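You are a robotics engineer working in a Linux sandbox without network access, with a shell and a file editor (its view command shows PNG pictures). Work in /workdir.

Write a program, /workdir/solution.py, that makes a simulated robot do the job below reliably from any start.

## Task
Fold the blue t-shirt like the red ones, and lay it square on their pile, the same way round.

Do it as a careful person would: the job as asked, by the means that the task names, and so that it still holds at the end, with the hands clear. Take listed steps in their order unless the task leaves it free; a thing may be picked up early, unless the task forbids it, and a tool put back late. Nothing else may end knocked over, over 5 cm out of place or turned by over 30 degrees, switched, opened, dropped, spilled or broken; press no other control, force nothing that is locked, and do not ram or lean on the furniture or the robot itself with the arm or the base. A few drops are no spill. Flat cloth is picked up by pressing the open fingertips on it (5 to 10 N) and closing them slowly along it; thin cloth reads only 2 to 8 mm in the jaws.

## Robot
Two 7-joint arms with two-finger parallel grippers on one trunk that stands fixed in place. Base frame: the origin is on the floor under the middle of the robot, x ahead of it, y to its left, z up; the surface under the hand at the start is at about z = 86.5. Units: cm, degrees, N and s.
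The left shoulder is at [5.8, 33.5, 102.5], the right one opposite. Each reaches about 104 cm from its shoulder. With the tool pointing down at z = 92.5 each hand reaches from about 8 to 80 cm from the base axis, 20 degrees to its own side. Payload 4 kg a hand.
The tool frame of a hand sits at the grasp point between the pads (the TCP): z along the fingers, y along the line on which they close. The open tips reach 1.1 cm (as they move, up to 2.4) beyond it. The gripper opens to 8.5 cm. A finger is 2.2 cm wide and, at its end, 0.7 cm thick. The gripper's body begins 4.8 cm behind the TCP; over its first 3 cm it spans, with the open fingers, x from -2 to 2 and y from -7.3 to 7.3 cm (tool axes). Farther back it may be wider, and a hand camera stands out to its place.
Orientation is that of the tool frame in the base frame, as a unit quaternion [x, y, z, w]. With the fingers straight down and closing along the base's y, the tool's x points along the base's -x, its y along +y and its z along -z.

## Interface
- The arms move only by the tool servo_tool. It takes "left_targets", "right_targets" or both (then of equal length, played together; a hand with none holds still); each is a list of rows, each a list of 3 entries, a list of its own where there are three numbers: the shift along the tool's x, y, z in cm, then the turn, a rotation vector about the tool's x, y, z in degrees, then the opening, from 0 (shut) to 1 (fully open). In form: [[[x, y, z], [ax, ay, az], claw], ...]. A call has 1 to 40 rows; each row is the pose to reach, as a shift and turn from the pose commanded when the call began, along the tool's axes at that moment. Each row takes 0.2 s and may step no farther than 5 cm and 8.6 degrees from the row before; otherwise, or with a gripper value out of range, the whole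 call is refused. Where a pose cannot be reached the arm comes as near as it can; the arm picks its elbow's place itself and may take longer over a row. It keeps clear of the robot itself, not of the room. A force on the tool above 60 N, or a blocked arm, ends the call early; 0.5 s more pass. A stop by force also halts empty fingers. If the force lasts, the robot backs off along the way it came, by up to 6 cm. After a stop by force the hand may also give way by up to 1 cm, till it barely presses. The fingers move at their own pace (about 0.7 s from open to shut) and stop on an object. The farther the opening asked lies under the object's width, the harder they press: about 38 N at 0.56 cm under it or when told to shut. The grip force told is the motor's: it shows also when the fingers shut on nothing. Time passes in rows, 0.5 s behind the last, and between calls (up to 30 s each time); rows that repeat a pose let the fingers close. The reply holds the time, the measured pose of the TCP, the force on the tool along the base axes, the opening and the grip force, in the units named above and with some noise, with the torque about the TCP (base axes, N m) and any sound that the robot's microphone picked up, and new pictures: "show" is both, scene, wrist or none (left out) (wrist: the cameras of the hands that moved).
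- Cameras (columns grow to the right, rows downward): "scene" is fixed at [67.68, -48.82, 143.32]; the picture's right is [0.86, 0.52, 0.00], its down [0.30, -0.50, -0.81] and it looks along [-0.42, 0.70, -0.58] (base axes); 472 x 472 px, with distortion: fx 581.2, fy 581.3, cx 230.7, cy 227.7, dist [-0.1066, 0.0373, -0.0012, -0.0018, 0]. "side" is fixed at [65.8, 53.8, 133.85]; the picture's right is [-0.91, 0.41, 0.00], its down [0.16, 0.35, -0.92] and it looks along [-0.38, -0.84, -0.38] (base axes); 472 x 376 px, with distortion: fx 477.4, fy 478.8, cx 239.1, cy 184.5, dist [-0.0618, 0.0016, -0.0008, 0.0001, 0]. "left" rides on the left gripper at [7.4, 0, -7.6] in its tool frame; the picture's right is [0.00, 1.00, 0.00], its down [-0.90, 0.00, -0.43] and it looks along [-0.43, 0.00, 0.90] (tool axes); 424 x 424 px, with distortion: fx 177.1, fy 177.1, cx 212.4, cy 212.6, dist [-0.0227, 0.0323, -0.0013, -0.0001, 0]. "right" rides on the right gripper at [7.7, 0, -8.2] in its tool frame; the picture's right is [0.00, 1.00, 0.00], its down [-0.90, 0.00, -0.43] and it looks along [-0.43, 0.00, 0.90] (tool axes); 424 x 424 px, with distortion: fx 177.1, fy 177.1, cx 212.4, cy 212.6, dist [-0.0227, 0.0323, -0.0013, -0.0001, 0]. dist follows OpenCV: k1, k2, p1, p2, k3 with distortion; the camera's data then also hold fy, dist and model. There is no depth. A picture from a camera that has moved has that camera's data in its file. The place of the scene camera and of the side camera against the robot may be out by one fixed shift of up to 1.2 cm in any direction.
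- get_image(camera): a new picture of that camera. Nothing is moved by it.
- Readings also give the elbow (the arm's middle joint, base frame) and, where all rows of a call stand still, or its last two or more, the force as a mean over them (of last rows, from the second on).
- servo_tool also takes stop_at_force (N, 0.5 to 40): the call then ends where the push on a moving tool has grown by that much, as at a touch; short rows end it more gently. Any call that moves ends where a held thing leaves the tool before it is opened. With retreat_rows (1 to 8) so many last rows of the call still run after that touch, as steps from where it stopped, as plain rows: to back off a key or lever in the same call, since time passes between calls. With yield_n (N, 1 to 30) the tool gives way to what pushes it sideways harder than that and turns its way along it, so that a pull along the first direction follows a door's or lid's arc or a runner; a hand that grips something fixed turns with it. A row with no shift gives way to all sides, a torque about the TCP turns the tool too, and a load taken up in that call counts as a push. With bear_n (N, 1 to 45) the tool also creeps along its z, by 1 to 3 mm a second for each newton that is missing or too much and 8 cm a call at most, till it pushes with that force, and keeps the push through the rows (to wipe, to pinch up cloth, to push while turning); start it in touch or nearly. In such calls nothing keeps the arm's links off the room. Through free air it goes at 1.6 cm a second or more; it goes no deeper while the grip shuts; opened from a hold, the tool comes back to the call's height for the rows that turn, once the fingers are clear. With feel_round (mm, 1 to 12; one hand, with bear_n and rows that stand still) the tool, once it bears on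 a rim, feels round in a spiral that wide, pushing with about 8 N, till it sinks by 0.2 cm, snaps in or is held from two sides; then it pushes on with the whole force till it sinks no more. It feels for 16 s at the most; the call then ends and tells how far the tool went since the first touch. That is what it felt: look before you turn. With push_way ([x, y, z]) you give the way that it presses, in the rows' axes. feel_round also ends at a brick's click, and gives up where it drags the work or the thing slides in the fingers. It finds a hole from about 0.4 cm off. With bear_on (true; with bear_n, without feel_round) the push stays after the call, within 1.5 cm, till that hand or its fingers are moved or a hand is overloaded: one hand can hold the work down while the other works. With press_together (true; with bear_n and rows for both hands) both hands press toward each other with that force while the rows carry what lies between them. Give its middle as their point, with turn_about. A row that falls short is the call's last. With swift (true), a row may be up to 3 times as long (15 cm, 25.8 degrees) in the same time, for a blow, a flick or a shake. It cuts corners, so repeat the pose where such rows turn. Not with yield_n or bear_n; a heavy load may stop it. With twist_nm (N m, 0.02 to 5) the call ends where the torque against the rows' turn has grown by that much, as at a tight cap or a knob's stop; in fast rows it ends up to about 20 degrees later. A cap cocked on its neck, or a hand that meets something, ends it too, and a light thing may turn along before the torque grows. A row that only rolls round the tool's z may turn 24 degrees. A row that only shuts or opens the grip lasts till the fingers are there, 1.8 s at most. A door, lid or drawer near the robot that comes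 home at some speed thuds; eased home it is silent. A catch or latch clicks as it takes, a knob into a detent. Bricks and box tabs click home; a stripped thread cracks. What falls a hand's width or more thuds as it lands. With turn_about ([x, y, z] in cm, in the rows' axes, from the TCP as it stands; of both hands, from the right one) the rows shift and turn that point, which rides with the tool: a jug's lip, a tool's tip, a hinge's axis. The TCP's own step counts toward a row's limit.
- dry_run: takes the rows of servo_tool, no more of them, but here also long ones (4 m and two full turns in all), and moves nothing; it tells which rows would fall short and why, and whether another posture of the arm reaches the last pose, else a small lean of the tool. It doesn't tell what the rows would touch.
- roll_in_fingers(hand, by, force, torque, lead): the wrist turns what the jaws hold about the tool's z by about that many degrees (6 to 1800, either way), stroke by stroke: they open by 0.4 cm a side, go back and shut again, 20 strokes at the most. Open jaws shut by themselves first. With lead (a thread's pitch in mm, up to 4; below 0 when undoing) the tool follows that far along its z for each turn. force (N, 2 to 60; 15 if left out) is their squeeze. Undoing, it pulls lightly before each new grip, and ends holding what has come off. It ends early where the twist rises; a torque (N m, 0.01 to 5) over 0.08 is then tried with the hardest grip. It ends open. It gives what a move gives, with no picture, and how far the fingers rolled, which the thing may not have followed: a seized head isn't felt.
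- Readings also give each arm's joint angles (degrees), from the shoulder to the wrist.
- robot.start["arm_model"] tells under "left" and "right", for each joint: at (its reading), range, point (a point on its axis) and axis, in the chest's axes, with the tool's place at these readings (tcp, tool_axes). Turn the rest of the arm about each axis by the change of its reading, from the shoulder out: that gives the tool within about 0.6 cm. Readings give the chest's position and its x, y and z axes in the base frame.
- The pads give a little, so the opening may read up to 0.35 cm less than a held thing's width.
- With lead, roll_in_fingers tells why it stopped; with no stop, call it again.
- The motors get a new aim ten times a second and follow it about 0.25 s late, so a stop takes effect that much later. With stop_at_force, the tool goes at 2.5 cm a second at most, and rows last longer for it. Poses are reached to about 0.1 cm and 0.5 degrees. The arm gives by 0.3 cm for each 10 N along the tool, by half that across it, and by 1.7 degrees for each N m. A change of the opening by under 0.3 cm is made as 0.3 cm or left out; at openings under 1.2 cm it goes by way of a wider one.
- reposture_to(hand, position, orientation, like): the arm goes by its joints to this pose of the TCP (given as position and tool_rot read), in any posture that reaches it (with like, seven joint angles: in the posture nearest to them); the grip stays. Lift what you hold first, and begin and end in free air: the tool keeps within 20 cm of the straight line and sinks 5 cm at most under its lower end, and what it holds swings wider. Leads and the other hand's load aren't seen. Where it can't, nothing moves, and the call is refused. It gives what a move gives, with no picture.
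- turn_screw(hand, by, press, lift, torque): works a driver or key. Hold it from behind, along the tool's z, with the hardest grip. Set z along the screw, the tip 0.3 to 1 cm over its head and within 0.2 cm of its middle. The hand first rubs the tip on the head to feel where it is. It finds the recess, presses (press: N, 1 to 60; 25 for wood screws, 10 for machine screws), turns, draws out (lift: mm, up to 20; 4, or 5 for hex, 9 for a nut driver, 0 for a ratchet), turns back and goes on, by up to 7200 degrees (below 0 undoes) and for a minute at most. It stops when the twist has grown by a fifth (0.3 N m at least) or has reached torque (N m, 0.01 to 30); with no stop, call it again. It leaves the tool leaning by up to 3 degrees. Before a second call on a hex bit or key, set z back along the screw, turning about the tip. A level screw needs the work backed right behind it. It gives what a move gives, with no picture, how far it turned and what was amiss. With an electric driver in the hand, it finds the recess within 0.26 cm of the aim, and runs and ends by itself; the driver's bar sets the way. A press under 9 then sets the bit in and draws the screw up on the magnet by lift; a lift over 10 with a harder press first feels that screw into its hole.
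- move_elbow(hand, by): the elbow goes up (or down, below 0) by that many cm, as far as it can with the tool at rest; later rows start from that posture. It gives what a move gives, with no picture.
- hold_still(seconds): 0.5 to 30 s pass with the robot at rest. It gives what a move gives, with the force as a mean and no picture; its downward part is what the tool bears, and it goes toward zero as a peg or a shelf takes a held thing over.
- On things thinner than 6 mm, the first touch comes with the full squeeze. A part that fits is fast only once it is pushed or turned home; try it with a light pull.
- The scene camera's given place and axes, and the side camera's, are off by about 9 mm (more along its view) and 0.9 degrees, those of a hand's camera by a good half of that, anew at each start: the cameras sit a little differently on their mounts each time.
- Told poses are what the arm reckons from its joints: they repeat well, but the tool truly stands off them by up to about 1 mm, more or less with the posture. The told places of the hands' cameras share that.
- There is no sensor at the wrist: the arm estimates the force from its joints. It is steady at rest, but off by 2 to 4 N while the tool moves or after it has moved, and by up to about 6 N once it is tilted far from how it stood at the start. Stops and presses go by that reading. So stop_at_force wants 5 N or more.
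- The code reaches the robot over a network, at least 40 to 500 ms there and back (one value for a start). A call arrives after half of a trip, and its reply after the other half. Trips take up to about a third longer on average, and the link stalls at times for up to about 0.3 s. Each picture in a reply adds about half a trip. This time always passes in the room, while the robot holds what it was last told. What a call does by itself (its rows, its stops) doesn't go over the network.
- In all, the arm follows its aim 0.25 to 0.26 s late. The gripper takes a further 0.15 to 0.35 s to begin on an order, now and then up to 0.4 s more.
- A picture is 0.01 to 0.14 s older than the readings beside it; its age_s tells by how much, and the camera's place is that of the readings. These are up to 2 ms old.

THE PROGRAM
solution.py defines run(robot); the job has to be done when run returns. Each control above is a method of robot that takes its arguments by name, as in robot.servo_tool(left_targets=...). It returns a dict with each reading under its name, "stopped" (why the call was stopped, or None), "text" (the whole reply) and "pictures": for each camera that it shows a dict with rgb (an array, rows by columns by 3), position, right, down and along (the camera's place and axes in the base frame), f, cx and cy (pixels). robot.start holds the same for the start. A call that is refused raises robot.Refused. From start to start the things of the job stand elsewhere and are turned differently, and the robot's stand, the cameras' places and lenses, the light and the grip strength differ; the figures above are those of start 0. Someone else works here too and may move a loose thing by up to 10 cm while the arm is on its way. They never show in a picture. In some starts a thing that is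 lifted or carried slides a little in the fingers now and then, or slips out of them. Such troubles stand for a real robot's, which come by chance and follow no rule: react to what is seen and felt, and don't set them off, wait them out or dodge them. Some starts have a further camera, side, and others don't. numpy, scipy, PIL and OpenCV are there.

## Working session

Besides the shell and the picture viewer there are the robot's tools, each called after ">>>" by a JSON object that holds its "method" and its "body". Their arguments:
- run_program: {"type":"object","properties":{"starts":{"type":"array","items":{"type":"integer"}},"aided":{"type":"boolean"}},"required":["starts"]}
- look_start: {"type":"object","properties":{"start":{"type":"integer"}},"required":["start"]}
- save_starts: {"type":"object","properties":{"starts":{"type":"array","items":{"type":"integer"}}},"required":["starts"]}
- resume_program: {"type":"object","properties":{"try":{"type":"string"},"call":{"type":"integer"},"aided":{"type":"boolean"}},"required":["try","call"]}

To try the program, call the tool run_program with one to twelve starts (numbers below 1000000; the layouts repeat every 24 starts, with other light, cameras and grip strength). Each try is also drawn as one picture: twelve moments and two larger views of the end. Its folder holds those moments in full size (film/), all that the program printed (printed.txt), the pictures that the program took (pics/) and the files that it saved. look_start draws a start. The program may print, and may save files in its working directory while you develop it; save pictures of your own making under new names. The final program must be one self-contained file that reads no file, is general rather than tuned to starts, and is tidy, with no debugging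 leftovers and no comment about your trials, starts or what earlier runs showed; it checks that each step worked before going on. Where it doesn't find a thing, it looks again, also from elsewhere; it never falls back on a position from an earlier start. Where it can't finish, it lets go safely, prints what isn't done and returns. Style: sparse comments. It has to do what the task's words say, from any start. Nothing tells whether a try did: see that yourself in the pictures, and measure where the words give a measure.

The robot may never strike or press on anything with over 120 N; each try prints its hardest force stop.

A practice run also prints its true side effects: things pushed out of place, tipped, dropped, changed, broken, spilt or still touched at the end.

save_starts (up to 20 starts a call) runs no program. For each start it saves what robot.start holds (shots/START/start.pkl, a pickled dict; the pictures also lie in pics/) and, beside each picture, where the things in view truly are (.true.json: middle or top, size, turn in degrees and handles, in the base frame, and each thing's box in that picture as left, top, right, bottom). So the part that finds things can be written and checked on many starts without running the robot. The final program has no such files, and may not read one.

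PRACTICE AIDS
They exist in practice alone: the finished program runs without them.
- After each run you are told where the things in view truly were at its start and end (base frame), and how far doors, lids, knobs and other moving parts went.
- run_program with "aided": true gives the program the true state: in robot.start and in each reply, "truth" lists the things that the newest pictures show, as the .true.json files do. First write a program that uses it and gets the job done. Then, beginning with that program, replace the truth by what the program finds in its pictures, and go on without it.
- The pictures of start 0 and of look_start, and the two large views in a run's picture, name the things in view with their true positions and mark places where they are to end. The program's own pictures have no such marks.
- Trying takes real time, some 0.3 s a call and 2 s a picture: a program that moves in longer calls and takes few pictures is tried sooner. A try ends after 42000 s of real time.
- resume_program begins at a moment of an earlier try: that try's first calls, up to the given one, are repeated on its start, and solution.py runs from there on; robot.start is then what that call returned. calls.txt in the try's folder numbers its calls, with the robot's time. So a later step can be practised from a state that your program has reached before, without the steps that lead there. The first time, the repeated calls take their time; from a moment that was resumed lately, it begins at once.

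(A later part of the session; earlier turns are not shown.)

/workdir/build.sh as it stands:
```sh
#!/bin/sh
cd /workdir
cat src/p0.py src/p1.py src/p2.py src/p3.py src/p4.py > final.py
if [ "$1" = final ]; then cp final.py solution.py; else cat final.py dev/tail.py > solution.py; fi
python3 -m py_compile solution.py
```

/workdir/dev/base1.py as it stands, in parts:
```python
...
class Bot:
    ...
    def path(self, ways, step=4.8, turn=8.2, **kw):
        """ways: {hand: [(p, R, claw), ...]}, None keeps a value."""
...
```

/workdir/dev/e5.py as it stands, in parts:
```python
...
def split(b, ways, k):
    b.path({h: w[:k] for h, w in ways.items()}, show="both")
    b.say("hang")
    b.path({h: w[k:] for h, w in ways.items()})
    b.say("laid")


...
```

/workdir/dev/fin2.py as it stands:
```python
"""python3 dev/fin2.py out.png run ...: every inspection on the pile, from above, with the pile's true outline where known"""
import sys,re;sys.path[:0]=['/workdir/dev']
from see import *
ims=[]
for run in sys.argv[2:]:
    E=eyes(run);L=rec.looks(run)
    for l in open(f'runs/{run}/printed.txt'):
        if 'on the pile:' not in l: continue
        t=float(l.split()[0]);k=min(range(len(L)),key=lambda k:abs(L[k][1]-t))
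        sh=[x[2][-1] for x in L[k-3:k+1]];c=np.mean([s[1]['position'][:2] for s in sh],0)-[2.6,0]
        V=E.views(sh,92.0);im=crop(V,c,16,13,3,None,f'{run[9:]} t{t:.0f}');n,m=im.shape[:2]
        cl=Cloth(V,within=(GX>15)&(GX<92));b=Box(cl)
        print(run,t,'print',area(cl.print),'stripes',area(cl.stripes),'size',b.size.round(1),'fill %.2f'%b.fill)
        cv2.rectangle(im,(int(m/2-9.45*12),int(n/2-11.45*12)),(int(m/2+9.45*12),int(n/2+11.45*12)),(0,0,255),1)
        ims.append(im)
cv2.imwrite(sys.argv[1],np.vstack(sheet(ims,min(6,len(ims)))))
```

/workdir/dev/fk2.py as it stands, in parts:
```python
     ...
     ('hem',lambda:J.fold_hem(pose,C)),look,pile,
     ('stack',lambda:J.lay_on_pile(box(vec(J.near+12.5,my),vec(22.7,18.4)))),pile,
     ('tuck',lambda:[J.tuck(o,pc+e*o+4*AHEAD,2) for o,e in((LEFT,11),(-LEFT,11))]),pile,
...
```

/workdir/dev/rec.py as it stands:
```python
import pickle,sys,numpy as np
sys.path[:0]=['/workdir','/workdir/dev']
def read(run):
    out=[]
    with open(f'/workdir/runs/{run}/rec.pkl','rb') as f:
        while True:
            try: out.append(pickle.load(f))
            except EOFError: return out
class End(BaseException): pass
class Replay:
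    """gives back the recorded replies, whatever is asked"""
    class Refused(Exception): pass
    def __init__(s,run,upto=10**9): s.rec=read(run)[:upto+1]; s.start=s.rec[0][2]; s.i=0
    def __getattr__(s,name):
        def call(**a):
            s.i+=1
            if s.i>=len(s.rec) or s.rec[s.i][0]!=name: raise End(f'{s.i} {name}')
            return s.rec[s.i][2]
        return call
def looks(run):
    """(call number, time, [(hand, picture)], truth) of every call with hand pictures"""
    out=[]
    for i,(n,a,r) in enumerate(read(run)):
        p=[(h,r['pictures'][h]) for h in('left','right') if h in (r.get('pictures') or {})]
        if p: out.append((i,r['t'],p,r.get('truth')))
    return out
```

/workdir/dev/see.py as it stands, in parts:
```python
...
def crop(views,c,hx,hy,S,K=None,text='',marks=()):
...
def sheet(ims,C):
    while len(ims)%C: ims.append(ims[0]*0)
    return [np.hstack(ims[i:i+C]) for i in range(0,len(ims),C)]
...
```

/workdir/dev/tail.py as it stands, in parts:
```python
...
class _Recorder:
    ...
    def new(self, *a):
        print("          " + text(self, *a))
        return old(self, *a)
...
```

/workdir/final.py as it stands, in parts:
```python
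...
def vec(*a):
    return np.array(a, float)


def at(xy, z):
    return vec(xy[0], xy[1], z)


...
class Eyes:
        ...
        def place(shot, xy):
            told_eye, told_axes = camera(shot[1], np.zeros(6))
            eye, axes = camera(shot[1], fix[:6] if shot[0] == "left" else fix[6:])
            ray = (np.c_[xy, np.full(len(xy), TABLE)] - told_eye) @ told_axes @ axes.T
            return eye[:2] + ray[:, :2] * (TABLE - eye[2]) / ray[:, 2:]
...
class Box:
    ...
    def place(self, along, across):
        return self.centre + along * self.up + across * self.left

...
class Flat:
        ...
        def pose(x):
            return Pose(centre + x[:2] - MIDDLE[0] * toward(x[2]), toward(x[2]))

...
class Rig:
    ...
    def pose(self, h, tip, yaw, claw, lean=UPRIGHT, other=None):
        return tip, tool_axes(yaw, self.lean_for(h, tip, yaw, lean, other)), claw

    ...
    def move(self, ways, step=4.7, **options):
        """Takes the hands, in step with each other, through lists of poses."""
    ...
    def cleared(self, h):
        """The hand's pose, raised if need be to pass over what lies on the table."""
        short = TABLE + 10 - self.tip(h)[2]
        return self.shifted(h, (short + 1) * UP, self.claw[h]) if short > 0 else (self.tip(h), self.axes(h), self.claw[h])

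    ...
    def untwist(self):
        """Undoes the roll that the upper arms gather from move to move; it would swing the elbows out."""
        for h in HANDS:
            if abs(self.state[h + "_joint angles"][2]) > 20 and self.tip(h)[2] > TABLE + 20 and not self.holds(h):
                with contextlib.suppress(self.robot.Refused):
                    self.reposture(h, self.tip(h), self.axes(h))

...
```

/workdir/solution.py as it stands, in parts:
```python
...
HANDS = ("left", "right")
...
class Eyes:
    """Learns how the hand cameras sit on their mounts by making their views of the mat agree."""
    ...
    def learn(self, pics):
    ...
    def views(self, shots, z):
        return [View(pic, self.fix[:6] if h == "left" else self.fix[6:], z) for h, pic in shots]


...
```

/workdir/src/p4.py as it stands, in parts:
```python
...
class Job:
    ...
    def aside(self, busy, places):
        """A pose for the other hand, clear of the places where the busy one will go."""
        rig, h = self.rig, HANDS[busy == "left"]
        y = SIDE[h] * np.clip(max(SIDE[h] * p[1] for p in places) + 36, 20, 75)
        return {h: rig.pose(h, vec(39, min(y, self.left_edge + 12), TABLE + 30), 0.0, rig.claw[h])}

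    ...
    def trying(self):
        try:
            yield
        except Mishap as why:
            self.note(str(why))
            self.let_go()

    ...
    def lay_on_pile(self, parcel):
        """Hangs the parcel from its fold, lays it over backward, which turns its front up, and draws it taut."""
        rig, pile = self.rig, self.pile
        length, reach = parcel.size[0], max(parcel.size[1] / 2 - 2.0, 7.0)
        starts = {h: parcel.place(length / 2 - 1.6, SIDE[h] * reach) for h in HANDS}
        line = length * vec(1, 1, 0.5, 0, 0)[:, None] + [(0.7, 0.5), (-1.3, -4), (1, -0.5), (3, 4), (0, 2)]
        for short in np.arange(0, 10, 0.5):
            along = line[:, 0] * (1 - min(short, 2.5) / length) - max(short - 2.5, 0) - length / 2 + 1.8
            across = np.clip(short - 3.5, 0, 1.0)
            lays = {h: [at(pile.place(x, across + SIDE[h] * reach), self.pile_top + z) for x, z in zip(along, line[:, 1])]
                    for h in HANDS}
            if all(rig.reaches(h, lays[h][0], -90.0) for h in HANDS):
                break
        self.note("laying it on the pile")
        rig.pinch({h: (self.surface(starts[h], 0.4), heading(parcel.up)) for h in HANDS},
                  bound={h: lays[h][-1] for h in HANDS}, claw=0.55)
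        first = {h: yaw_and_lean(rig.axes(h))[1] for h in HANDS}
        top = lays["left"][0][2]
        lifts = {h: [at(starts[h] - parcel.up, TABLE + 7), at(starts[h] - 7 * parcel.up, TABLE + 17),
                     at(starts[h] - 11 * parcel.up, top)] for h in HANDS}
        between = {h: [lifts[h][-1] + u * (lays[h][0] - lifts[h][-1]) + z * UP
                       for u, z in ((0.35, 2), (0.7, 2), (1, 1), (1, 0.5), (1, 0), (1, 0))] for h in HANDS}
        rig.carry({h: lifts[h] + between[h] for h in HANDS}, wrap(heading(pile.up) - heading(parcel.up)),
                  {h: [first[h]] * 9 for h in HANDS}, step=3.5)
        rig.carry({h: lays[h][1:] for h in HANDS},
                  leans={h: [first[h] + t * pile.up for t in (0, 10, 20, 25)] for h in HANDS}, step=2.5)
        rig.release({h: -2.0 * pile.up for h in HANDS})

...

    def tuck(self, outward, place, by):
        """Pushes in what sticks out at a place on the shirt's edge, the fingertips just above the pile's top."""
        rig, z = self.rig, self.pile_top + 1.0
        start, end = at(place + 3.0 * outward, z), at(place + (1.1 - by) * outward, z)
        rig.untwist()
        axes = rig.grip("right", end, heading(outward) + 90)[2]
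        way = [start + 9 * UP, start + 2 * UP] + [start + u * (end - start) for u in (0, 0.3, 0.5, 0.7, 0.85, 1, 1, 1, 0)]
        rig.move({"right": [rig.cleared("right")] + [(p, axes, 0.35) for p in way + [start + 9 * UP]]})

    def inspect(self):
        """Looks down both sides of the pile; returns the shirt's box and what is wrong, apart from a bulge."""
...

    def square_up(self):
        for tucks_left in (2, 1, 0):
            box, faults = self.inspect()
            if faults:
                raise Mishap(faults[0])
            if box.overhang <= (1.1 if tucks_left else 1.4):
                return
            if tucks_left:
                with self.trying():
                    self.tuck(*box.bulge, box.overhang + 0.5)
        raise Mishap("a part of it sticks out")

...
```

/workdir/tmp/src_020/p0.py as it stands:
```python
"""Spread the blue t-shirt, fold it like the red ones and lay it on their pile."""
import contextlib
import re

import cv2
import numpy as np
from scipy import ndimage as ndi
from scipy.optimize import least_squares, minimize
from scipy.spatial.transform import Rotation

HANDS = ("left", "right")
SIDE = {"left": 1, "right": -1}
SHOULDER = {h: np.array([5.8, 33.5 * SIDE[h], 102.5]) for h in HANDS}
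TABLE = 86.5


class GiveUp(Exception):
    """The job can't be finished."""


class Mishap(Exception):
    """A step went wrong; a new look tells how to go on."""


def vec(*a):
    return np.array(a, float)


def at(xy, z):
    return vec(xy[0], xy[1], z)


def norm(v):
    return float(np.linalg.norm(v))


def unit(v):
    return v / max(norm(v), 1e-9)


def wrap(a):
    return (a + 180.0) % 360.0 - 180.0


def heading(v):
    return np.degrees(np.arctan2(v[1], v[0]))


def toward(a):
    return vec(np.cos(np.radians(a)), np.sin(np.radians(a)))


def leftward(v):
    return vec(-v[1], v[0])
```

```bash
cd /workdir; python3 dev/fin2.py tmp/f21.png 021_start{120,121,122,130}; python3 - <<'E'
from PIL import Image
o=Image.new('RGB',(1600,800))
for k,n in enumerate((120,121,122,130)):
    im=Image.open(f'runs/021_start{n}/film.png')
    o.paste(im.crop((120,600,520,1000)),(400*k,0));o.paste(im.crop((760,600,1160,1000)),(400*k,400))
o.save('tmp/e21.png')
E
```

```text
021_start120 303.6 print 87.8125 stripes 48.5 size [22.3 18.3] fill 0.95
021_start121 243.7 print 42.0 stripes 32.9375 size [21.8 17.7] fill 0.90
021_start122 263.6 print 66.6875 stripes 44.625 size [23.3 18.1] fill 0.94
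021_start122 281.1 print 71.4375 stripes 43.9375 size [23.1 18.1] fill 0.93
021_start122 298.1 print 67.125 stripes 43.6875 size [23.1 18. ] fill 0.93
021_start130 240.4 print 60.125 stripes 46.5 size [21.  17.6] fill 0.94
```

View /workdir/tmp/f21.png

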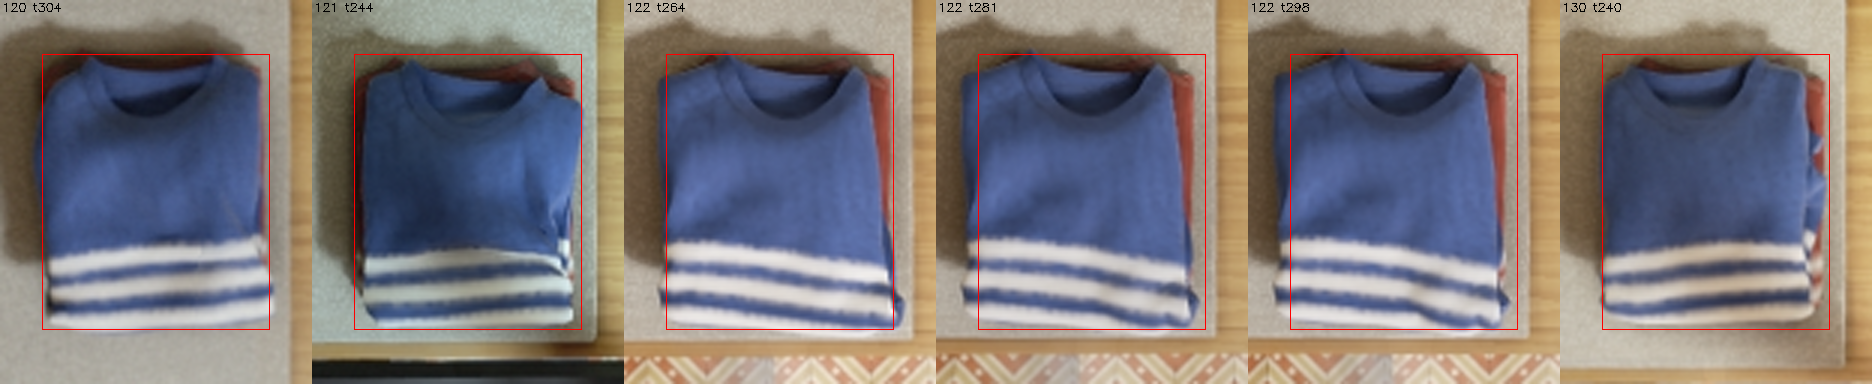

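View /workdir/tmp/e21.png

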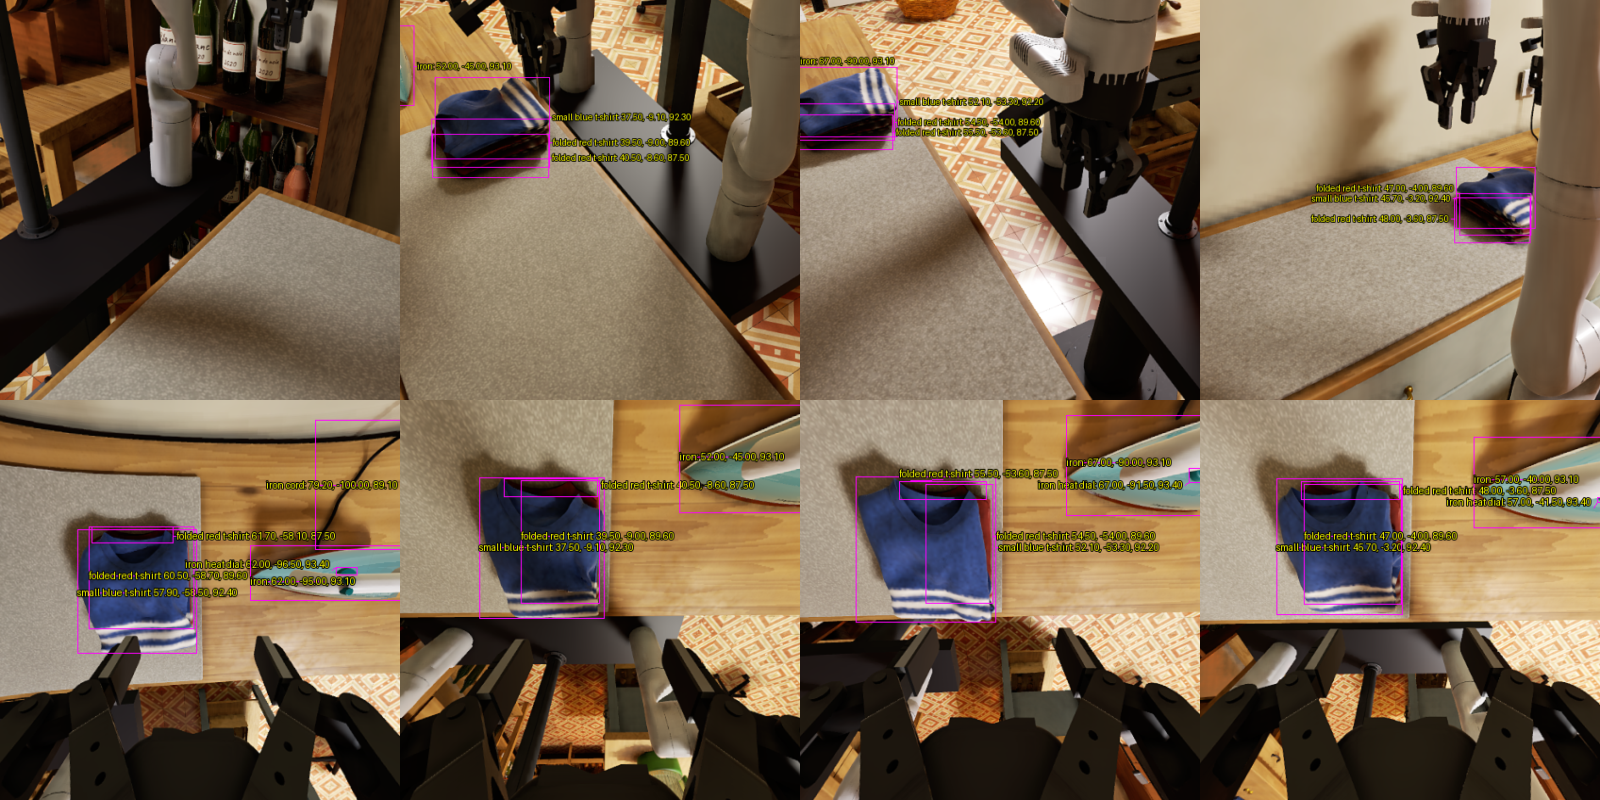

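```bash
cd /workdir; python3 - <<'E'
from PIL import Image
import glob
o=Image.new('RGB',(1800,1200))
im=Image.open(sorted(glob.glob('runs/021_start121/film/*'))[-1]);print(im.size)
o.paste(im.crop((20,70,200,250)).resize((600,600),Image.BICUBIC),(0,0))
im=Image.open(sorted(glob.glob('runs/021_start122/film/*'))[-1])
o.paste(im.crop((0,40,180,220)).resize((600,600),Image.BICUBIC),(600,0))
im=Image.open(sorted(glob.glob('runs/021_start130/film/*'))[-1]);print(im.size)
o.paste(im.crop((280,140,460,320)).resize((600,600),Image.BICUBIC),(1200,0))
ps=sorted(glob.glob('runs/021_start121/pics/*right.png'))[-4:]
for k,(p,x) in enumerate(zip((ps[0],ps[2],ps[1]),(160,30,160))):
    o.paste(Image.open(p).crop((x,30,x+240,270)).resize((600,600),Image.BICUBIC),(600*k,600))
o.save('tmp/z21.png')
E
tail -12 runs/021_start121/log.txt | cut -c1-230
```

```text
(640, 400)
(640, 400)
54 servo_tool t 205.0 real 4080  | l [38.96, 27.16, 118.87] F[0.0, -0.5, -0.2] o8.5 q[-39, 9, -59, 75, 8, 100, -18] | r [39.58, -8.8, 112.93] F[1.5, 1.2, -0.2] o8.5 q[49, 17, 22, 72, -9, 97, -28] 
55 reposture_to t 211.0 real 4104  | l [38.97, 27.23, 118.86] F[0.1, 0.5, -0.8] o8.5 q[15, 4, 5, 77, 0, 100, -9] | r [39.61, -8.82, 112.89] F[1.9, 0.5, 0.0] o8.5 q[49, 17, 22, 72, -9, 97, -28] 
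56 reposture_to t 212.0 real 4109  | l [38.96, 27.23, 118.87] F[0.1, 0.2, -0.9] o8.5 q[15, 4, 5, 77, 0, 100, -9] | r [39.61, -8.82, 112.89] F[2.0, 0.4, 0.1] o8.5 q[49, 17, 22, 72, -9, 97, -28] 
57 servo_tool t 216.0 real 4132  | l [47.34, 37.46, 92.06] F[-0.1, 0.2, 0.6] o4.72 q[-19, 27, 2, 100, -22, 62, 123] | r [47.28, 21.74, 91.99] F[-0.2, -0.2, -0.5] o4.72 q[45, 47, -5, 62, -11, 56, 46] 
58 servo_tool t 219.2 real 4256  | l [47.5, 37.35, 89.81] F[-0.8, 1.1, 2.6] o0.62 q[-18, 29, 2, 102, -23, 59, 125] | r [47.22, 21.86, 89.75] F[-0.9, 0.2, 3.5] o0.66 q[44, 48, -6, 64, -11, 53, 47] 
59 servo_tool t 225.4 real 4517  | l [51.79, -0.7, 112.71] F[-0.6, -0.5, 0.9] o0.62 q[20, 29, -13, 57, -11, 84, 58] | r [51.96, -16.4, 112.67] F[-0.9, 0.3, 0.1] o0.66 q[8, 20, 1, 70, -20, 87, 84] 
60 servo_tool t 229.1 real 4720  | l [30.52, -1.03, 94.35] F[2.7, -0.7, 2.3] o0.62 q[46, 9, -10, 125, 8, 21, 26] | r [31.63, -16.91, 94.37] F[1.0, 1.6, 3.7] o0.66 q[8, 7, -3, 125, -26, 52, 97] 
61 servo_tool t 232.4 real 4830  | l [28.57, -1.09, 106.2] F[-0.4, 0.3, -1.2] o3.82 q[46, -2, -11, 111, 2, 46, 30] | r [29.63, -16.95, 106.28] F[-0.1, 0.3, -1.0] o3.86 q[9, -4, -3, 112, -22, 75, 86] 
62 servo_tool t 236.2 real 4844  | l [39.02, 36.3, 118.86] F[-0.6, -1.6, 0.2] o3.82 q[13, 3, 21, 78, -1, 100, 8] | r [29.12, 0.26, 112.94] F[-0.6, 0.8, 0.5] o8.5 q[37, 12, -27, 79, 10, 88, -64] 
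63 servo_tool t 238.1 real 4854  | l [39.03, 36.24, 118.91] F[-1.0, 0.4, 0.7] o3.82 q[13, 3, 20, 78, -1, 100, 7] | r [39.47, 0.27, 112.97] F[0.3, 1.3, 0.1] o8.5 q[30, 27, -24, 58, 6, 100, -50] 
64 servo_tool t 241.1 real 4868  | l [38.96, 20.08, 118.97] F[0.9, 0.6, -0.1] o3.82 q[28, 6, 8, 74, -1, 100, -20] | r [29.41, -17.75, 112.86] F[0.0, 2.6, -1.1] o8.5 q[14, -8, -18, 98, 0, 85, -32] 
65 servo_tool t 243.7 real 4880  | l [38.98, 19.94, 118.94] F[-0.5, 0.4, -0.9] o3.82 q[28, 6, 8, 74, -1, 100, -20] | r [39.88, -17.81, 113.11] F[0.1, 1.4, 0.4] o8.5 q[12, 12, -14, 78, 1, 95, -26] 
```

View /workdir/tmp/z21.png

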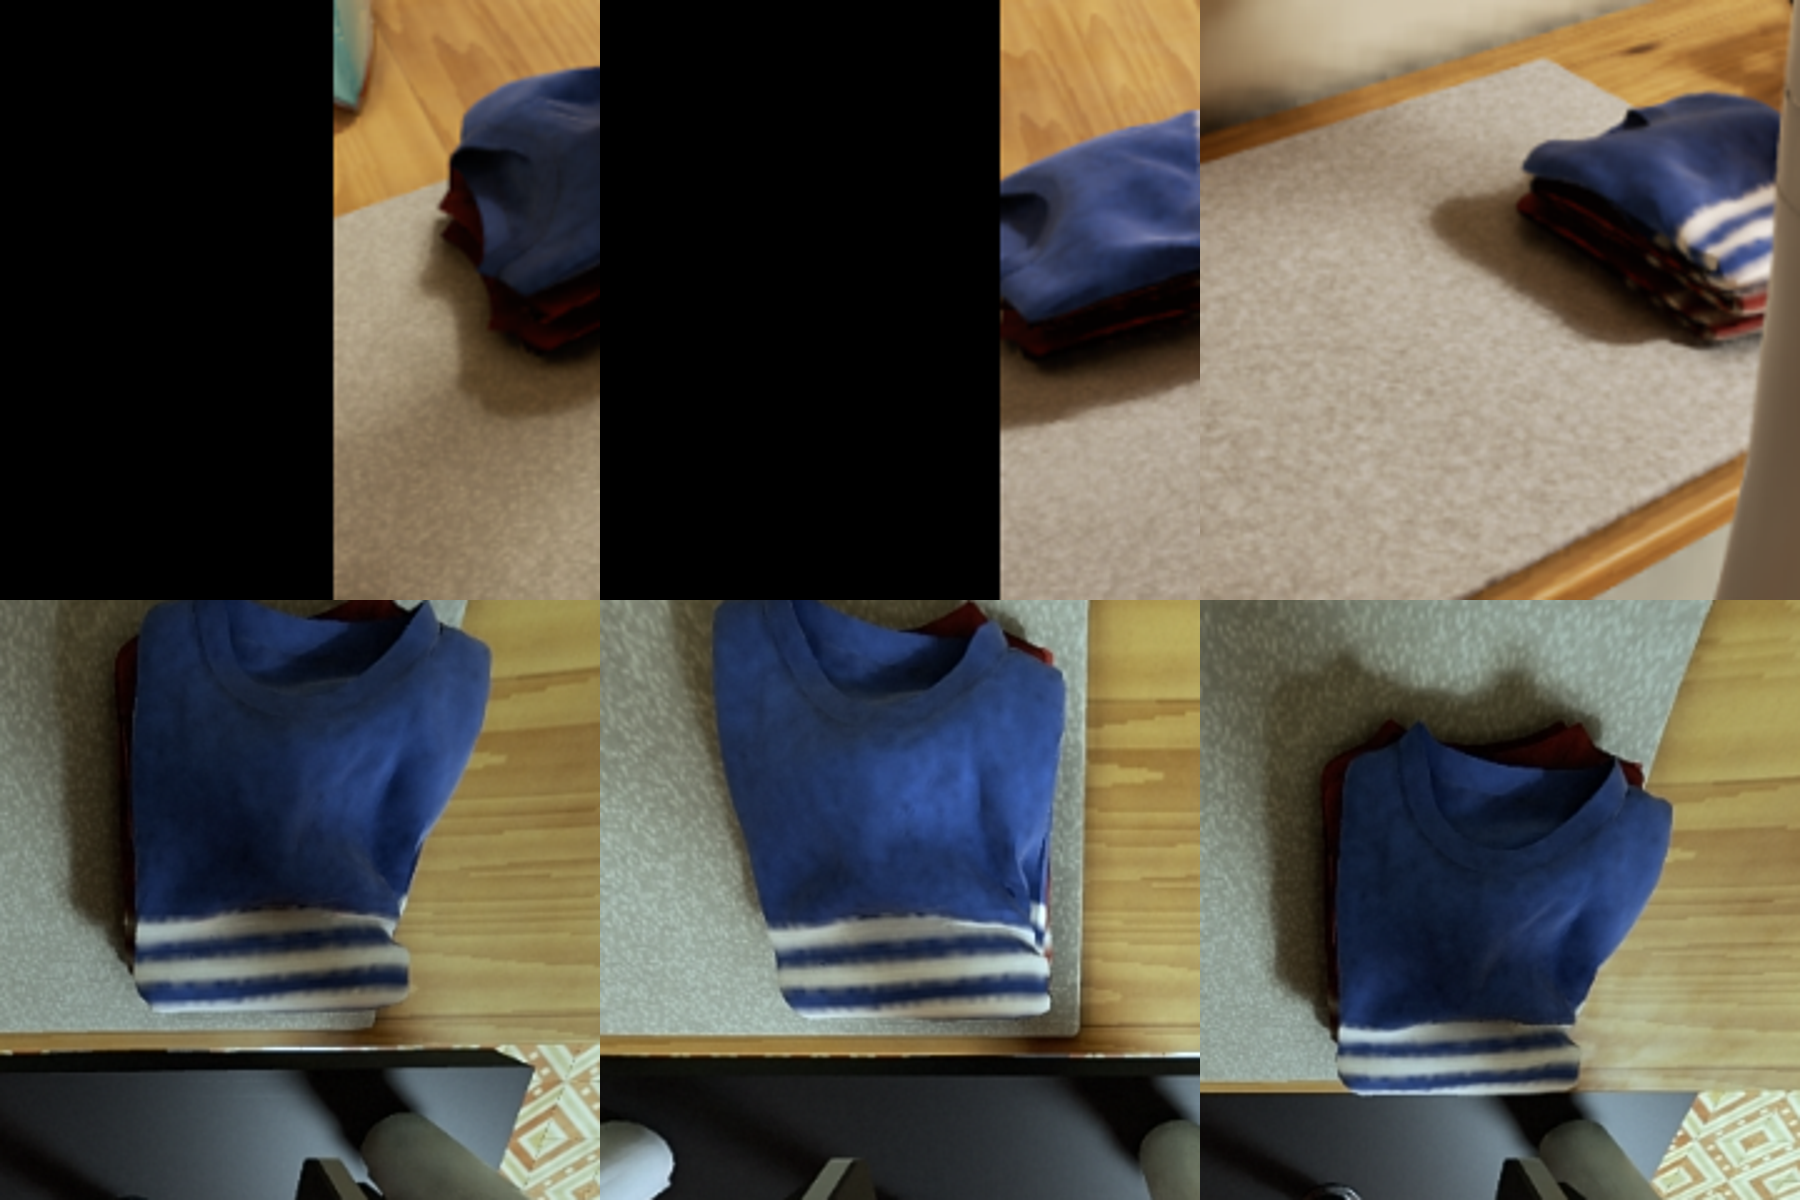

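```bash
cd /workdir; python3 - <<'E'
import sys,glob,os;sys.path[:0]=['/workdir','/workdir/dev']
import rec
for d in sorted(glob.glob('runs/01[3-9]_*')):
    run=os.path.basename(d)
    try: L=rec.looks(run)
    except Exception as e: print(run,e);continue
    T=[l[3] for l in L if l[3]]
    if not T: continue
    b=[t for t in T[-1] if 'blue' in t['name']]
    r=[t for t in T[-1] if 'red t' in t['name']]
    if b: print(run,{k:b[0][k] for k in b[0] if k in('centre','top_z','size','lies_open')},[l.strip()[9:] for l in open(d+'/printed.txt') if 'on the pile:' in l][-1:])
print(b[0]);print(r)
E
```

```text
013_start25 {'centre': [61.5, 27.8, 87.1], 'top_z': 90.0, 'lies_open': 0.72} []
013_start26 {'centre': [73.5, -7.6, 87.0], 'top_z': 89.6, 'lies_open': 0.73} []
013_start30 {'centre': [58.9, -13.6, 87.2], 'top_z': 90.3, 'lies_open': 0.74} []
013_start72 {'centre': [60.8, -11.0, 87.1], 'top_z': 90.0, 'lies_open': 0.79} []
014_start25 {'centre': [38.3, 28.3, 88.0], 'top_z': 91.4, 'lies_open': 0.24} []
014_start26 {'centre': [50.6, -53.1, 92.9], 'top_z': 96.5, 'lies_open': 0.2} ['on the pile: size [17.  17.6] for [21.3 18.1], off by [-2.5  1. ], turned 0, overhang 2.0, fill 0.97, top 95.2']
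014_start30 {'centre': [47.9, 3.1, 88.6], 'top_z': 93.9, 'lies_open': 0.25} []
014_start72 {'centre': [48.9, -10.6, 88.0], 'top_z': 91.4, 'lies_open': 0.23} []
015_start25 {'centre': [39.1, -8.8, 92.0], 'top_z': 94.4, 'lies_open': 0.3} ['on the pile: size [23.  19.1] for [22.5 17.8], off by [1.  0.1], turned 0, overhang 0.7, fill 0.90, top 92.7']
015_start26 {'centre': [52.7, -4.8, 87.1], 'top_z': 89.5, 'lies_open': 0.7} []
015_start30 {'centre': [48.3, -12.0, 87.4], 'top_z': 92.3, 'lies_open': 0.53} []
015_start72 {'centre': [54.5, -58.4, 91.1], 'top_z': 94.3, 'lies_open': 0.29} ['on the pile: size [20.3 19.2] for [22.6 18. ], off by [-3.   0.1], turned 4, overhang 1.7, fill 0.81, top 93.1']
016_start72 {'centre': [49.6, -9.8, 87.8], 'top_z': 91.3, 'lies_open': 0.27} []
017_start72 {'centre': [59.0, -57.5, 92.1], 'top_z': 94.7, 'lies_open': 0.3} []
018_start12 {'centre': [52.3, -51.6, 92.2], 'top_z': 95.7, 'lies_open': 0.26} []
018_start3 {'centre': [42.3, -52.6, 92.6], 'top_z': 96.3, 'lies_open': 0.27} []
018_start5 {'centre': [38.0, -37.2, 92.3], 'top_z': 95.9, 'lies_open': 0.27} []
018_start7 {'centre': [53.5, -52.1, 91.9], 'top_z': 96.4, 'lies_open': 0.32} []
019_start34 {'centre': [53.2, 47.6, 88.2], 'top_z': 92.1, 'lies_open': 0.43} ['on the pile: size [23.4 17.8] for [22.6 18.2], off by [0.3 1.2], turned 3, overhang 0.7, fill 0.95, 3.4 thick']
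019_start46 {'centre': [62.1, 22.3, 86.9], 'top_z': 89.6, 'lies_open': 0.93} ['on the pile: size [23.5 19. ] for [22.8 18.5], off by [0.9 0.1], turned -1, overhang 0.5, fill 0.95, 3.0 thick']
019_start50 {'centre': [63.1, -3.0, 87.6], 'top_z': 90.1, 'lies_open': 0.4} ['on the pile: size [22.5 17.8] for [22.6 18.2], off by [-0.3  0.7], turned 1, overhang 0.5, fill 0.92, 3.8 thick']
019_start54 {'centre': [42.0, -9.4, 87.3], 'top_z': 91.2, 'lies_open': 0.71} []
{'name': 'small blue t-shirt', 'centre': [42.0, -9.4, 87.3], 'corners': [[29.5, 12.3, 87.7], [30.8, -31.8, 87.1], [60.3, -24.0, 86.9], [59.0, 5.9, 88.9]], 'top_z': 91.2, 'own_corners': [[57.4, 7.1, 86.8], [59.2, -24.0, 86.6], [32.3, -32.6, 87.1], [29.6, 11.5, 88.4]], 'lies_open': 0.71, 'neck': [28.6, -10.6, 86.7]}
[]
```

```bash
cd /workdir; cat > tmp/body_pat.py <<'E'
def report(job, tag):
    job.inspect()
    b = [t for t in job.rig.state.get("truth") or [] if "blue" in t["name"]]
    print(tag, {k: b[0][k] for k in ("centre", "top_z", "corners", "neck")} if b else None)


def pat(job, alongs, z=1.6):
    rig, pile = job.rig, job.pile
    way = [rig.cleared("right")]
    for x in alongs:
        for y in (-4.5, 4.5):
            p = pile.place(x, y)
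            way += [rig.pose("right", at(p, job.pile_top + dz), 0.0, 0.55) for dz in (7, 4, z, z, z, 4, 7)]
    rig.move({"right": way})


def stroke(job, x0, x1, z):
    rig, pile = job.rig, job.pile
    way = [rig.cleared("right")]
    for y in (-4.5, 4.5):
        way += [rig.pose("right", at(pile.place(x, y), job.pile_top + dz), 0.0, 0.55, 20 * np.sign(x0 - x1) * pile.up)
                for x, dz in ((x0, 8), (x0, z), (x1, z), (x1, 8))]
    rig.move({"right": way}, step=2.0)


def body(job):
    report(job, "before")
    pat(job, [-6.5])
    report(job, "pat -6.5")
    pat(job, [-9, -3.5, 2])
    report(job, "more pats")
    stroke(job, -2, -12, 3.0)
    report(job, "stroke")
E
python3 dev/mkres.py 021_start121 tmp/body_pat.py; tail -3 runs/021_start121/calls.txt
```

```text
63 238.1 s servo_tool
64 241.1 s servo_tool
65 243.7 s servo_tool
```

>>> {"method": "resume_program", "body": {"try": "021_start121", "call": 65, "aided": true}}

```text
start 121: the program ran to its end; ended at 315 s after 20 calls; force stops 0; side effects: none; picture: runs/022_start121/film.png
truly, at the start (base frame, cm): small blue t-shirt middle [47.8, 44.1, 90.0], its own corners (two of the hem, then the upper outer ends) [[52.4, 44.2, 86.8], [48.4, 45.3, 86.6], [43.9, 51.7, 86.6], [48.8, 33.7, 86.6]], the middle of its top edge [42.4, 43.2, 87.1], 21% lying open; folded red t-shirt middle [39.5, -9.0, 89.6], turned -89.0 degrees; folded red t-shirt middle [40.5, -8.6, 87.5], turned -91.0 degrees
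truly, at the end (base frame, cm): small blue t-shirt middle [34.9, -9.4, 92.4], its own corners (two of the hem, then the upper outer ends) [[45.9, -7.3, 91.2], [46.0, -12.2, 91.3], [39.9, -12.0, 91.7], [38.0, -3.5, 92.4]], the middle of its top edge [43.4, -9.7, 94.3], 23% lying open; folded red t-shirt middle [39.5, -9.0, 89.6], turned -89.0 degrees; folded red t-shirt middle [40.5, -8.6, 87.5], turned -91.0 degrees; iron heat dial middle [52.0, -46.5, 93.4], turned to 0.0 degrees (shut 0.0, open 270.0); iron middle [52.0, -45.0, 93.1], turned -90.0 degrees
truly, parts that move: iron heat dial turns from 0 (shut) to 270 (open) degrees: 0 at the start, 0 to 0 on the way, 0 at the end; top left linen drawer slides from 0 (shut) to 328 (open) mm: 0 at the start, 0 to 0 on the way, 0 at the end; upper left linen drawer slides from 0 (shut) to 328 (open) mm: 0 at the start, 0 to 0 on the way, 0 at the end; top right linen drawer slides from 0 (shut) to 328 (open) mm: 0 at the start, 0 to 0 on the way, 0 at the end
 253.8 s  on the pile: [21.6 17.5] cm against its [22.6 18.2], [-0.4 -1.1] cm off its middle, turned by -3 degrees, 3.4 cm thick, sticking out by 0.6 cm
before {'centre': [37.5, -9.1, 92.3], 'top_z': 95.2, 'corners': [[28.7, -17.5, 92.4], [46.9, -18.3, 91.7], [48.8, -1.0, 90.7], [29.3, -0.7, 92.5]], 'neck': [48.7, -9.8, 90.8]}
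 271.4 s  on the pile: [21.8 17.6] cm against its [22.6 18.2], [-0.5 -1.1] cm off its middle, turned by -4 degrees, 3.1 cm thick, sticking out by 0.6 cm
pat -6.5 {'centre': [37.5, -9.2, 92.2], 'top_z': 95.0, 'corners': [[28.6, -17.5, 92.1], [46.9, -18.3, 91.7], [48.7, -1.0, 90.7], [29.2, -0.7, 92.2]], 'neck': [48.7, -9.8, 90.8]}
 294.9 s  on the pile: [22.  17.7] cm against its [22.6 18.2], [-0.6 -1. ] cm off its middle, turned by -4 degrees, 3.1 cm thick, sticking out by 0.7 cm
more pats {'centre': [37.4, -9.2, 92.1], 'top_z': 94.2, 'corners': [[28.2, -17.6, 91.3], [47.0, -18.4, 91.7], [48.7, -0.8, 90.7], [28.0, -1.5, 91.7]], 'neck': [48.8, -9.7, 90.8]}
 314.6 s  on the pile: [27.  15.5] cm against its [22.6 18.2], [-7.2 -1.2] cm off its middle, turned by -1 degrees, 5.3 cm thick, sticking out by 2.7 cm
stroke {'centre': [34.9, -9.4, 92.4], 'top_z': 97.0, 'corners': [[27.1, -0.6, 91.2], [27.0, -17.6, 91.1], [45.8, -16.7, 91.7], [44.3, -1.7, 91.3]], 'neck': [43.4, -9.7, 94.3]}
```

```bash
cd /workdir; python3 dev/fin2.py tmp/f22.png 022_start121; cut -c1-40,130-250 runs/022_start121/log.txt; ./build.sh final; diff <(cat src/p0.py src/p1.py src/p2.py src/p3.py src/p4.py) solution.py && echo "solution.py is the clean build"
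```

```text
022_start121 253.8 print 42.0 stripes 33.0625 size [21.8 17.5] fill 0.91
022_start121 271.4 print 48.5 stripes 37.9375 size [21.8 17.6] fill 0.91
022_start121 294.9 print 52.4375 stripes 38.3125 size [22.1 17.8] fill 0.92
022_start121 314.6 print 0.0 stripes 10.5 size [30.5 15.5] fill 0.79
0 start t 243.7 real 0  | l [38.99, 19.9.13] F[0.1, 1.4, 0.4] o8.5 q[12, 12, -14, 78, 1, 95, -26] 
1 servo_tool t 247.2 real 16  | l [39.0,87] F[-0.3, 1.0, 1.2] o8.5 q[38, 12, -26, 80, 9, 87, -63] 
2 servo_tool t 249.8 real 31  | l [38.95.03] F[-0.3, 0.1, -1.3] o8.5 q[31, 27, -22, 58, 6, 100, -51] 
3 servo_tool t 252.0 real 42  | l [38.9212.81] F[-0.9, 0.3, 1.2] o8.5 q[16, -8, -16, 98, 0, 85, -32] 
4 servo_tool t 253.8 real 58  | l [38.94 112.97] F[-1.0, 0.0, -0.2] o8.5 q[13, 12, -12, 78, 0, 95, -25] 
5 servo_tool t 260.7 real 144  | l [38.999.49] F[1.2, 1.4, -0.8] o4.72 q[31, 17, -22, 98, 7, 67, -54] 
6 servo_tool t 263.2 real 152  | l [39.012.93] F[0.3, 1.3, -0.2] o8.5 q[40, 12, -24, 79, 10, 88, -64] 
7 servo_tool t 265.9 real 159  | l [38.912.99] F[0.3, 0.4, -1.1] o8.5 q[32, 28, -21, 57, 6, 101, -50] 
8 servo_tool t 268.8 real 166  | l [38.98, 112.93] F[-0.9, -0.3, 0.6] o8.5 q[18, -7, -16, 97, 1, 85, -35] 
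9 servo_tool t 271.4 real 173  | l [38.9 113.05] F[0.7, 1.6, -1.1] o8.5 q[14, 12, -12, 78, 0, 94, -26] 
10 servo_tool t 282.0 real 326  | l [38.56, 96.58] F[-1.2, 1.7, 1.3] o4.72 q[17, 20, -17, 99, 6, 62, -36] 
11 servo_tool t 286.1 real 434  | l [38.41, 99.44] F[0.6, 0.1, 0.6] o4.72 q[28, 24, -17, 86, 7, 70, -46] 
12 servo_tool t 288.2 real 445  | l [39., 112.87] F[1.1, 1.2, 0.1] o8.5 q[43, 13, -21, 78, 9, 88, -64] 
13 servo_tool t 290.9 real 459  | l [39.113.05] F[-0.2, 0.1, -0.7] o8.5 q[33, 28, -20, 57, 5, 100, -50] 
14 servo_tool t 293.1 real 470  | l [39.16, 112.81] F[1.1, 1.1, -1.8] o8.5 q[18, -7, -16, 98, 1, 85, -34] 
15 servo_tool t 294.9 real 482  | l [39.8, 112.99] F[-2.6, 0.5, 0.7] o8.5 q[15, 12, -11, 77, 0, 95, -26] 
16 servo_tool t 305.8 real 637  | l [39. 100.39] F[-1.1, 1.0, -0.4] o4.72 q[40, 7, -27, 109, 17, 60, -75] 
17 servo_tool t 307.8 real 644  | l [39.112.94] F[0.9, 2.2, 0.0] o8.5 q[39, 13, -26, 78, 10, 88, -65] 
18 servo_tool t 309.7 real 649  | l [39.2.96] F[-1.4, 0.8, 1.4] o8.5 q[31, 28, -23, 56, 7, 101, -51] 
19 servo_tool t 312.6 real 658  | l [39., 112.86] F[-1.3, 1.8, 1.1] o8.5 q[16, -7, -18, 98, 1, 85, -34] 
20 servo_tool t 314.6 real 665  | l [39.9, 112.89] F[-1.4, 1.6, 0.5] o8.5 q[13, 12, -14, 78, 0, 95, -27] 
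solution.py is the clean build
```

View /workdir/tmp/f22.png

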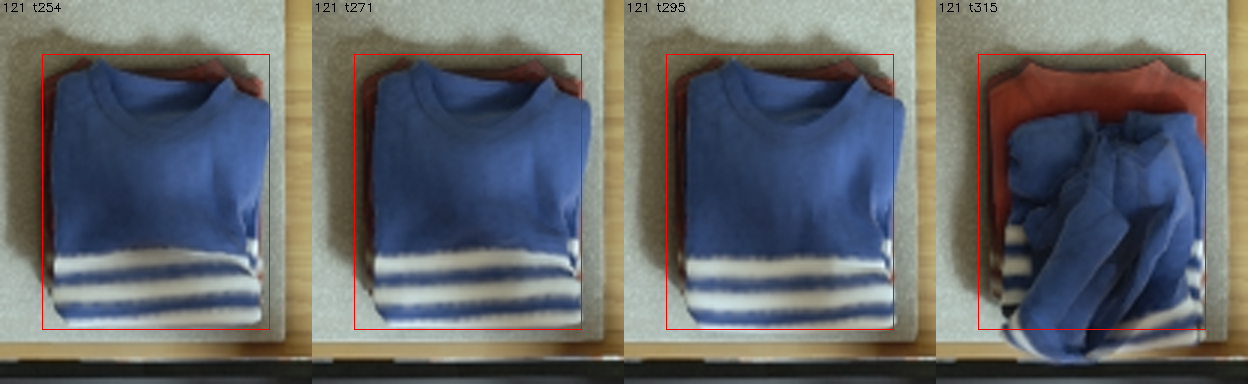

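```bash
cd /workdir; cp -r src tmp/src_021; python3 - <<'E'
p='src/p4.py';s=open(p).read()
def rep(a,b):
    global s
    assert s.count(a)==1,a
    s=s.replace(a,b)
rep("- length / 2 + 1.8","- length / 2 + 2.2")
rep('''    def tuck(self, outward, place, by):''','''    def pat(self):
        """Pats the shirt flat from its chest to its fold, straight up and down so as not to drag it."""
        rig = self.rig
        spots = [self.pile.place(x, y) for x in (3, -2, -5.5, -8.5) for y in (-4.5, 4.5)]

        def over(p, z):
            return rig.pose("right", at(p, self.pile_top + z), 0.0, 0.55)
        ready = {"right": over(spots[0], 14)} | self.aside("right", spots)
        rig.move({h: [rig.cleared(h), pose] for h, pose in ready.items()})
        rig.untwist()
        rig.move({"right": [over(p, z) for p in spots for z in (8, 4, 1.6, 1.6, 1.6, 4, 8)]})

    def tuck(self, outward, place, by):''')
rep('''    def square_up(self):
''','''    def square_up(self):
        with self.trying():
            self.pat()
''')
open(p,'w').write(s)
p='dev/fk2.py';s=open(p).read()
rep("vec(22.7,18.4)))),pile,","vec(20.7,18.4)))),('pat',J.pat),pile,")
open(p,'w').write(s)
E
./build.sh final; FROM=hem python3 dev/fk2.py 0 9 2 6 15 22 10 1 11 23 2>&1 | tail -60; cat runs/021_start121/pics/$(ls runs/021_start121/pics | grep json | tail -1); ls runs/021_start121/pics | grep png | tr '\n' ' '
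```

```text
== 0 (35, 23, 60.5)
home[R R] look <l[42, 0]> <r[20, 0]>hem look pile stack[q3=61 R] pat[q3=72 R] pile tuck[err2.2 q3=102] pile[q3=107 q6=115] insp[q3=98 q6=115] look[q3=121] lookp[q1=105 q3=123] undo[R] look  t 139.5
== 9 (35, 23, 50.6)
home[R R] look <l[42, 0]> <r[20, 0]>hem look pile stack[R] pat[q3=73 R] pile tuck pile insp look lookp undo look  t 135.7
== 2 (40, 28, 54.9)
home[R R] look <l[52, 0]> <r[33, 0]>hem[q1=104] look[q1=103] pile stack[R R] pat[R] pile tuck pile insp look lookp undo look  t 137.7
== 6 (25, 23, 40.2)
home[R R] look <l[22, 0]> <r[5, 0]>hem look pile[q1=106 q3=116] stack[R] pat[R] pile tuck pile insp look lookp undo[R] look  t 140.4
== 15 (25, 43, 39.4)
home[R R] look <l[20, 0]> <r[20, 0]>hem look pile stack[R] pat[R] pile tuck pile insp look lookp undo[q3=66 R R] look[q3=67]  t 141.3
== 22 (40, 68, 54.5)
home[R R] look <l[20, 0]> <r[58, 8]>hem[q1=104] look pile stack[R] pat[R] pile tuck[R] pile insp look lookp undo look  t 133.5
== 10 (30, 78, 47)
home[R R] look <l[10, -10]> <r[33, 23]>hem[R] look pile stack[R] pat pile tuck[R] pile insp look lookp undo[R] look  t 136.5
== 1 (25, 73, 39.5)
home[R R] look <l[-2, -3]> <r[23, 13]>hem[R] look pile stack[R] pat pile tuck[R] pile insp look lookp undo[R] look  t 136.7
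== 11 (35, 73, 50)
home[R R] look <l[13, 0]> <r[45, 20]>hem look pile stack pat[R] pile tuck pile insp look lookp undo[R] look  t 129.1
== 23 (40, 38, 54)
home[R R] look <l[40, 0]> <r[40, 0]>hem look pile stack[R R] pat[R] pile tuck pile insp look lookp undo look  t 134.9
{"position": [48.19, -17.83, 120.61], "right": [-0.0033, -1.0, -0.0019], "down": [-0.8647, 0.0019, 0.5023], "along": [-0.5022, 0.0032, -0.8647], "f": 177.1, "cx": 212.4, "cy": 212.6, "fy": 177.1, "dist": [-0.0227, 0.0323, -0.0013, -0.0001, 0], "model": "radial", "age_s": 0.052}000_left.png 000_right.png 000_scene.png 000_side.png 005_left.png 005_right.png 006_left.png 006_right.png 008_left.png 008_right.png 009_left.png 009_right.png 011_left.png 011_right.png 012_left.png 012_right.png 021_left.png 021_right.png 029_left.png 029_right.png 037_left.png 037_right.png 045_left.png 045_right.png 058_left.png 058_right.png 069_left.png 069_right.png 076_left.png 076_right.png 077_left.png 077_right.png 078_left.png 078_right.png 088_left.png 088_right.png 089_left.png 089_right.png 091_left.png 091_right.png 092_left.png 092_right.png 
```

```bash
cd /workdir; python3 - <<'E'
p='src/p4.py';s=open(p).read()
a='''        rig.untwist()
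        rig.move({"right": [over('''
assert s.count(a)==1
s=s.replace(a,'''        rig.move({"right": [over(''')
open(p,'w').write(s)
E
./build.sh final; FROM=stack python3 dev/fk2.py 0 9 2 6 15 22 10 1 2>&1 | tail -60
cat > dev/fin3.py <<'E'
"""python3 dev/fin3.py out.png run ...: the end of clean runs from above, from their pics folder"""
import sys,glob,json;sys.path[:0]=['/workdir/dev']
from see import *
def load(f):
    d=json.load(open(f[:-3]+'json'));d={k:np.array(v) if isinstance(v,list) else v for k,v in d.items()}
    d['rgb']=cv2.imread(f)[...,::-1].copy();return d
def looks(run):
    L={}
    for f in sorted(glob.glob(f'runs/{run}/pics/*.png')):
        n,h=os.path.basename(f)[:-4].split('_')
        if h in HANDS: L.setdefault(int(n),[]).append((h,load(f)))
    return [L[k] for k in sorted(L)]
def eyes3(run,L):
    f=f'runs/{run}/fix.npy';E=Eyes()
    if os.path.exists(f): E.fix=np.load(f)
    else:
        for l in L[:4]: E.learn(dict(l))
        np.save(f,E.fix)
    return E
if __name__=='__main__':
    ims=[]
    for run in sys.argv[2:]:
        L=looks(run);E=eyes3(run,L);sh=[l[-1] for l in L[-4:]]
        c=np.mean([s[1]['position'][:2] for s in sh],0)-[2.6,0]
        V=E.views(sh,92.0);im=crop(V,c,16,13,3,None,run[9:]);n,m=im.shape[:2]
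        cv2.rectangle(im,(int(m/2-9.45*12),int(n/2-11.45*12)),(int(m/2+9.45*12),int(n/2+11.45*12)),(0,0,255),1)
        ims.append(im)
    cv2.imwrite(sys.argv[1],np.vstack(sheet(ims,min(6,len(ims)))))
E
python3 dev/fin3.py tmp/t.png 021_start120 && echo ok; md5sum solution.py
```

```text
== 0 (35, 23, 60.5)
home[R R] look stack[E E] pat pile tuck[err2.2 q3=102 R] pile[q3=107 q6=115] insp[q3=98 q6=115] look[q3=121] lookp[q1=105 q3=123] undo[R] look  t 120.0
== 9 (35, 23, 50.6)
home[R R] look stack[E E] pat pile tuck[R] pile insp look lookp undo look  t 116.2
== 2 (40, 28, 54.9)
home[R R] look stack pat pile tuck[R] pile insp look lookp undo look  t 109.4
== 6 (25, 23, 40.2)
home[R R] look stack pat pile tuck[R] pile insp look lookp undo[R] look  t 116.1
== 15 (25, 43, 39.4)
home[R R] look stack pat pile tuck[R] pile insp look lookp undo[q3=66 R R] look[q3=67]  t 117.6
== 22 (40, 68, 54.5)
home[R R] look stack pat pile tuck[R R] pile insp look lookp undo look  t 109.6
== 10 (30, 78, 47)
home[R R] look stack[R] pat pile tuck[R] pile insp look lookp undo[R] look  t 112.4
== 1 (25, 73, 39.5)
home[R R] look stack[R] pat[q3=62] pile[q3=60] tuck[R] pile insp look lookp undo[R] look  t 113.0
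ok
229be4b687e4968348b42850497be664  solution.py
```

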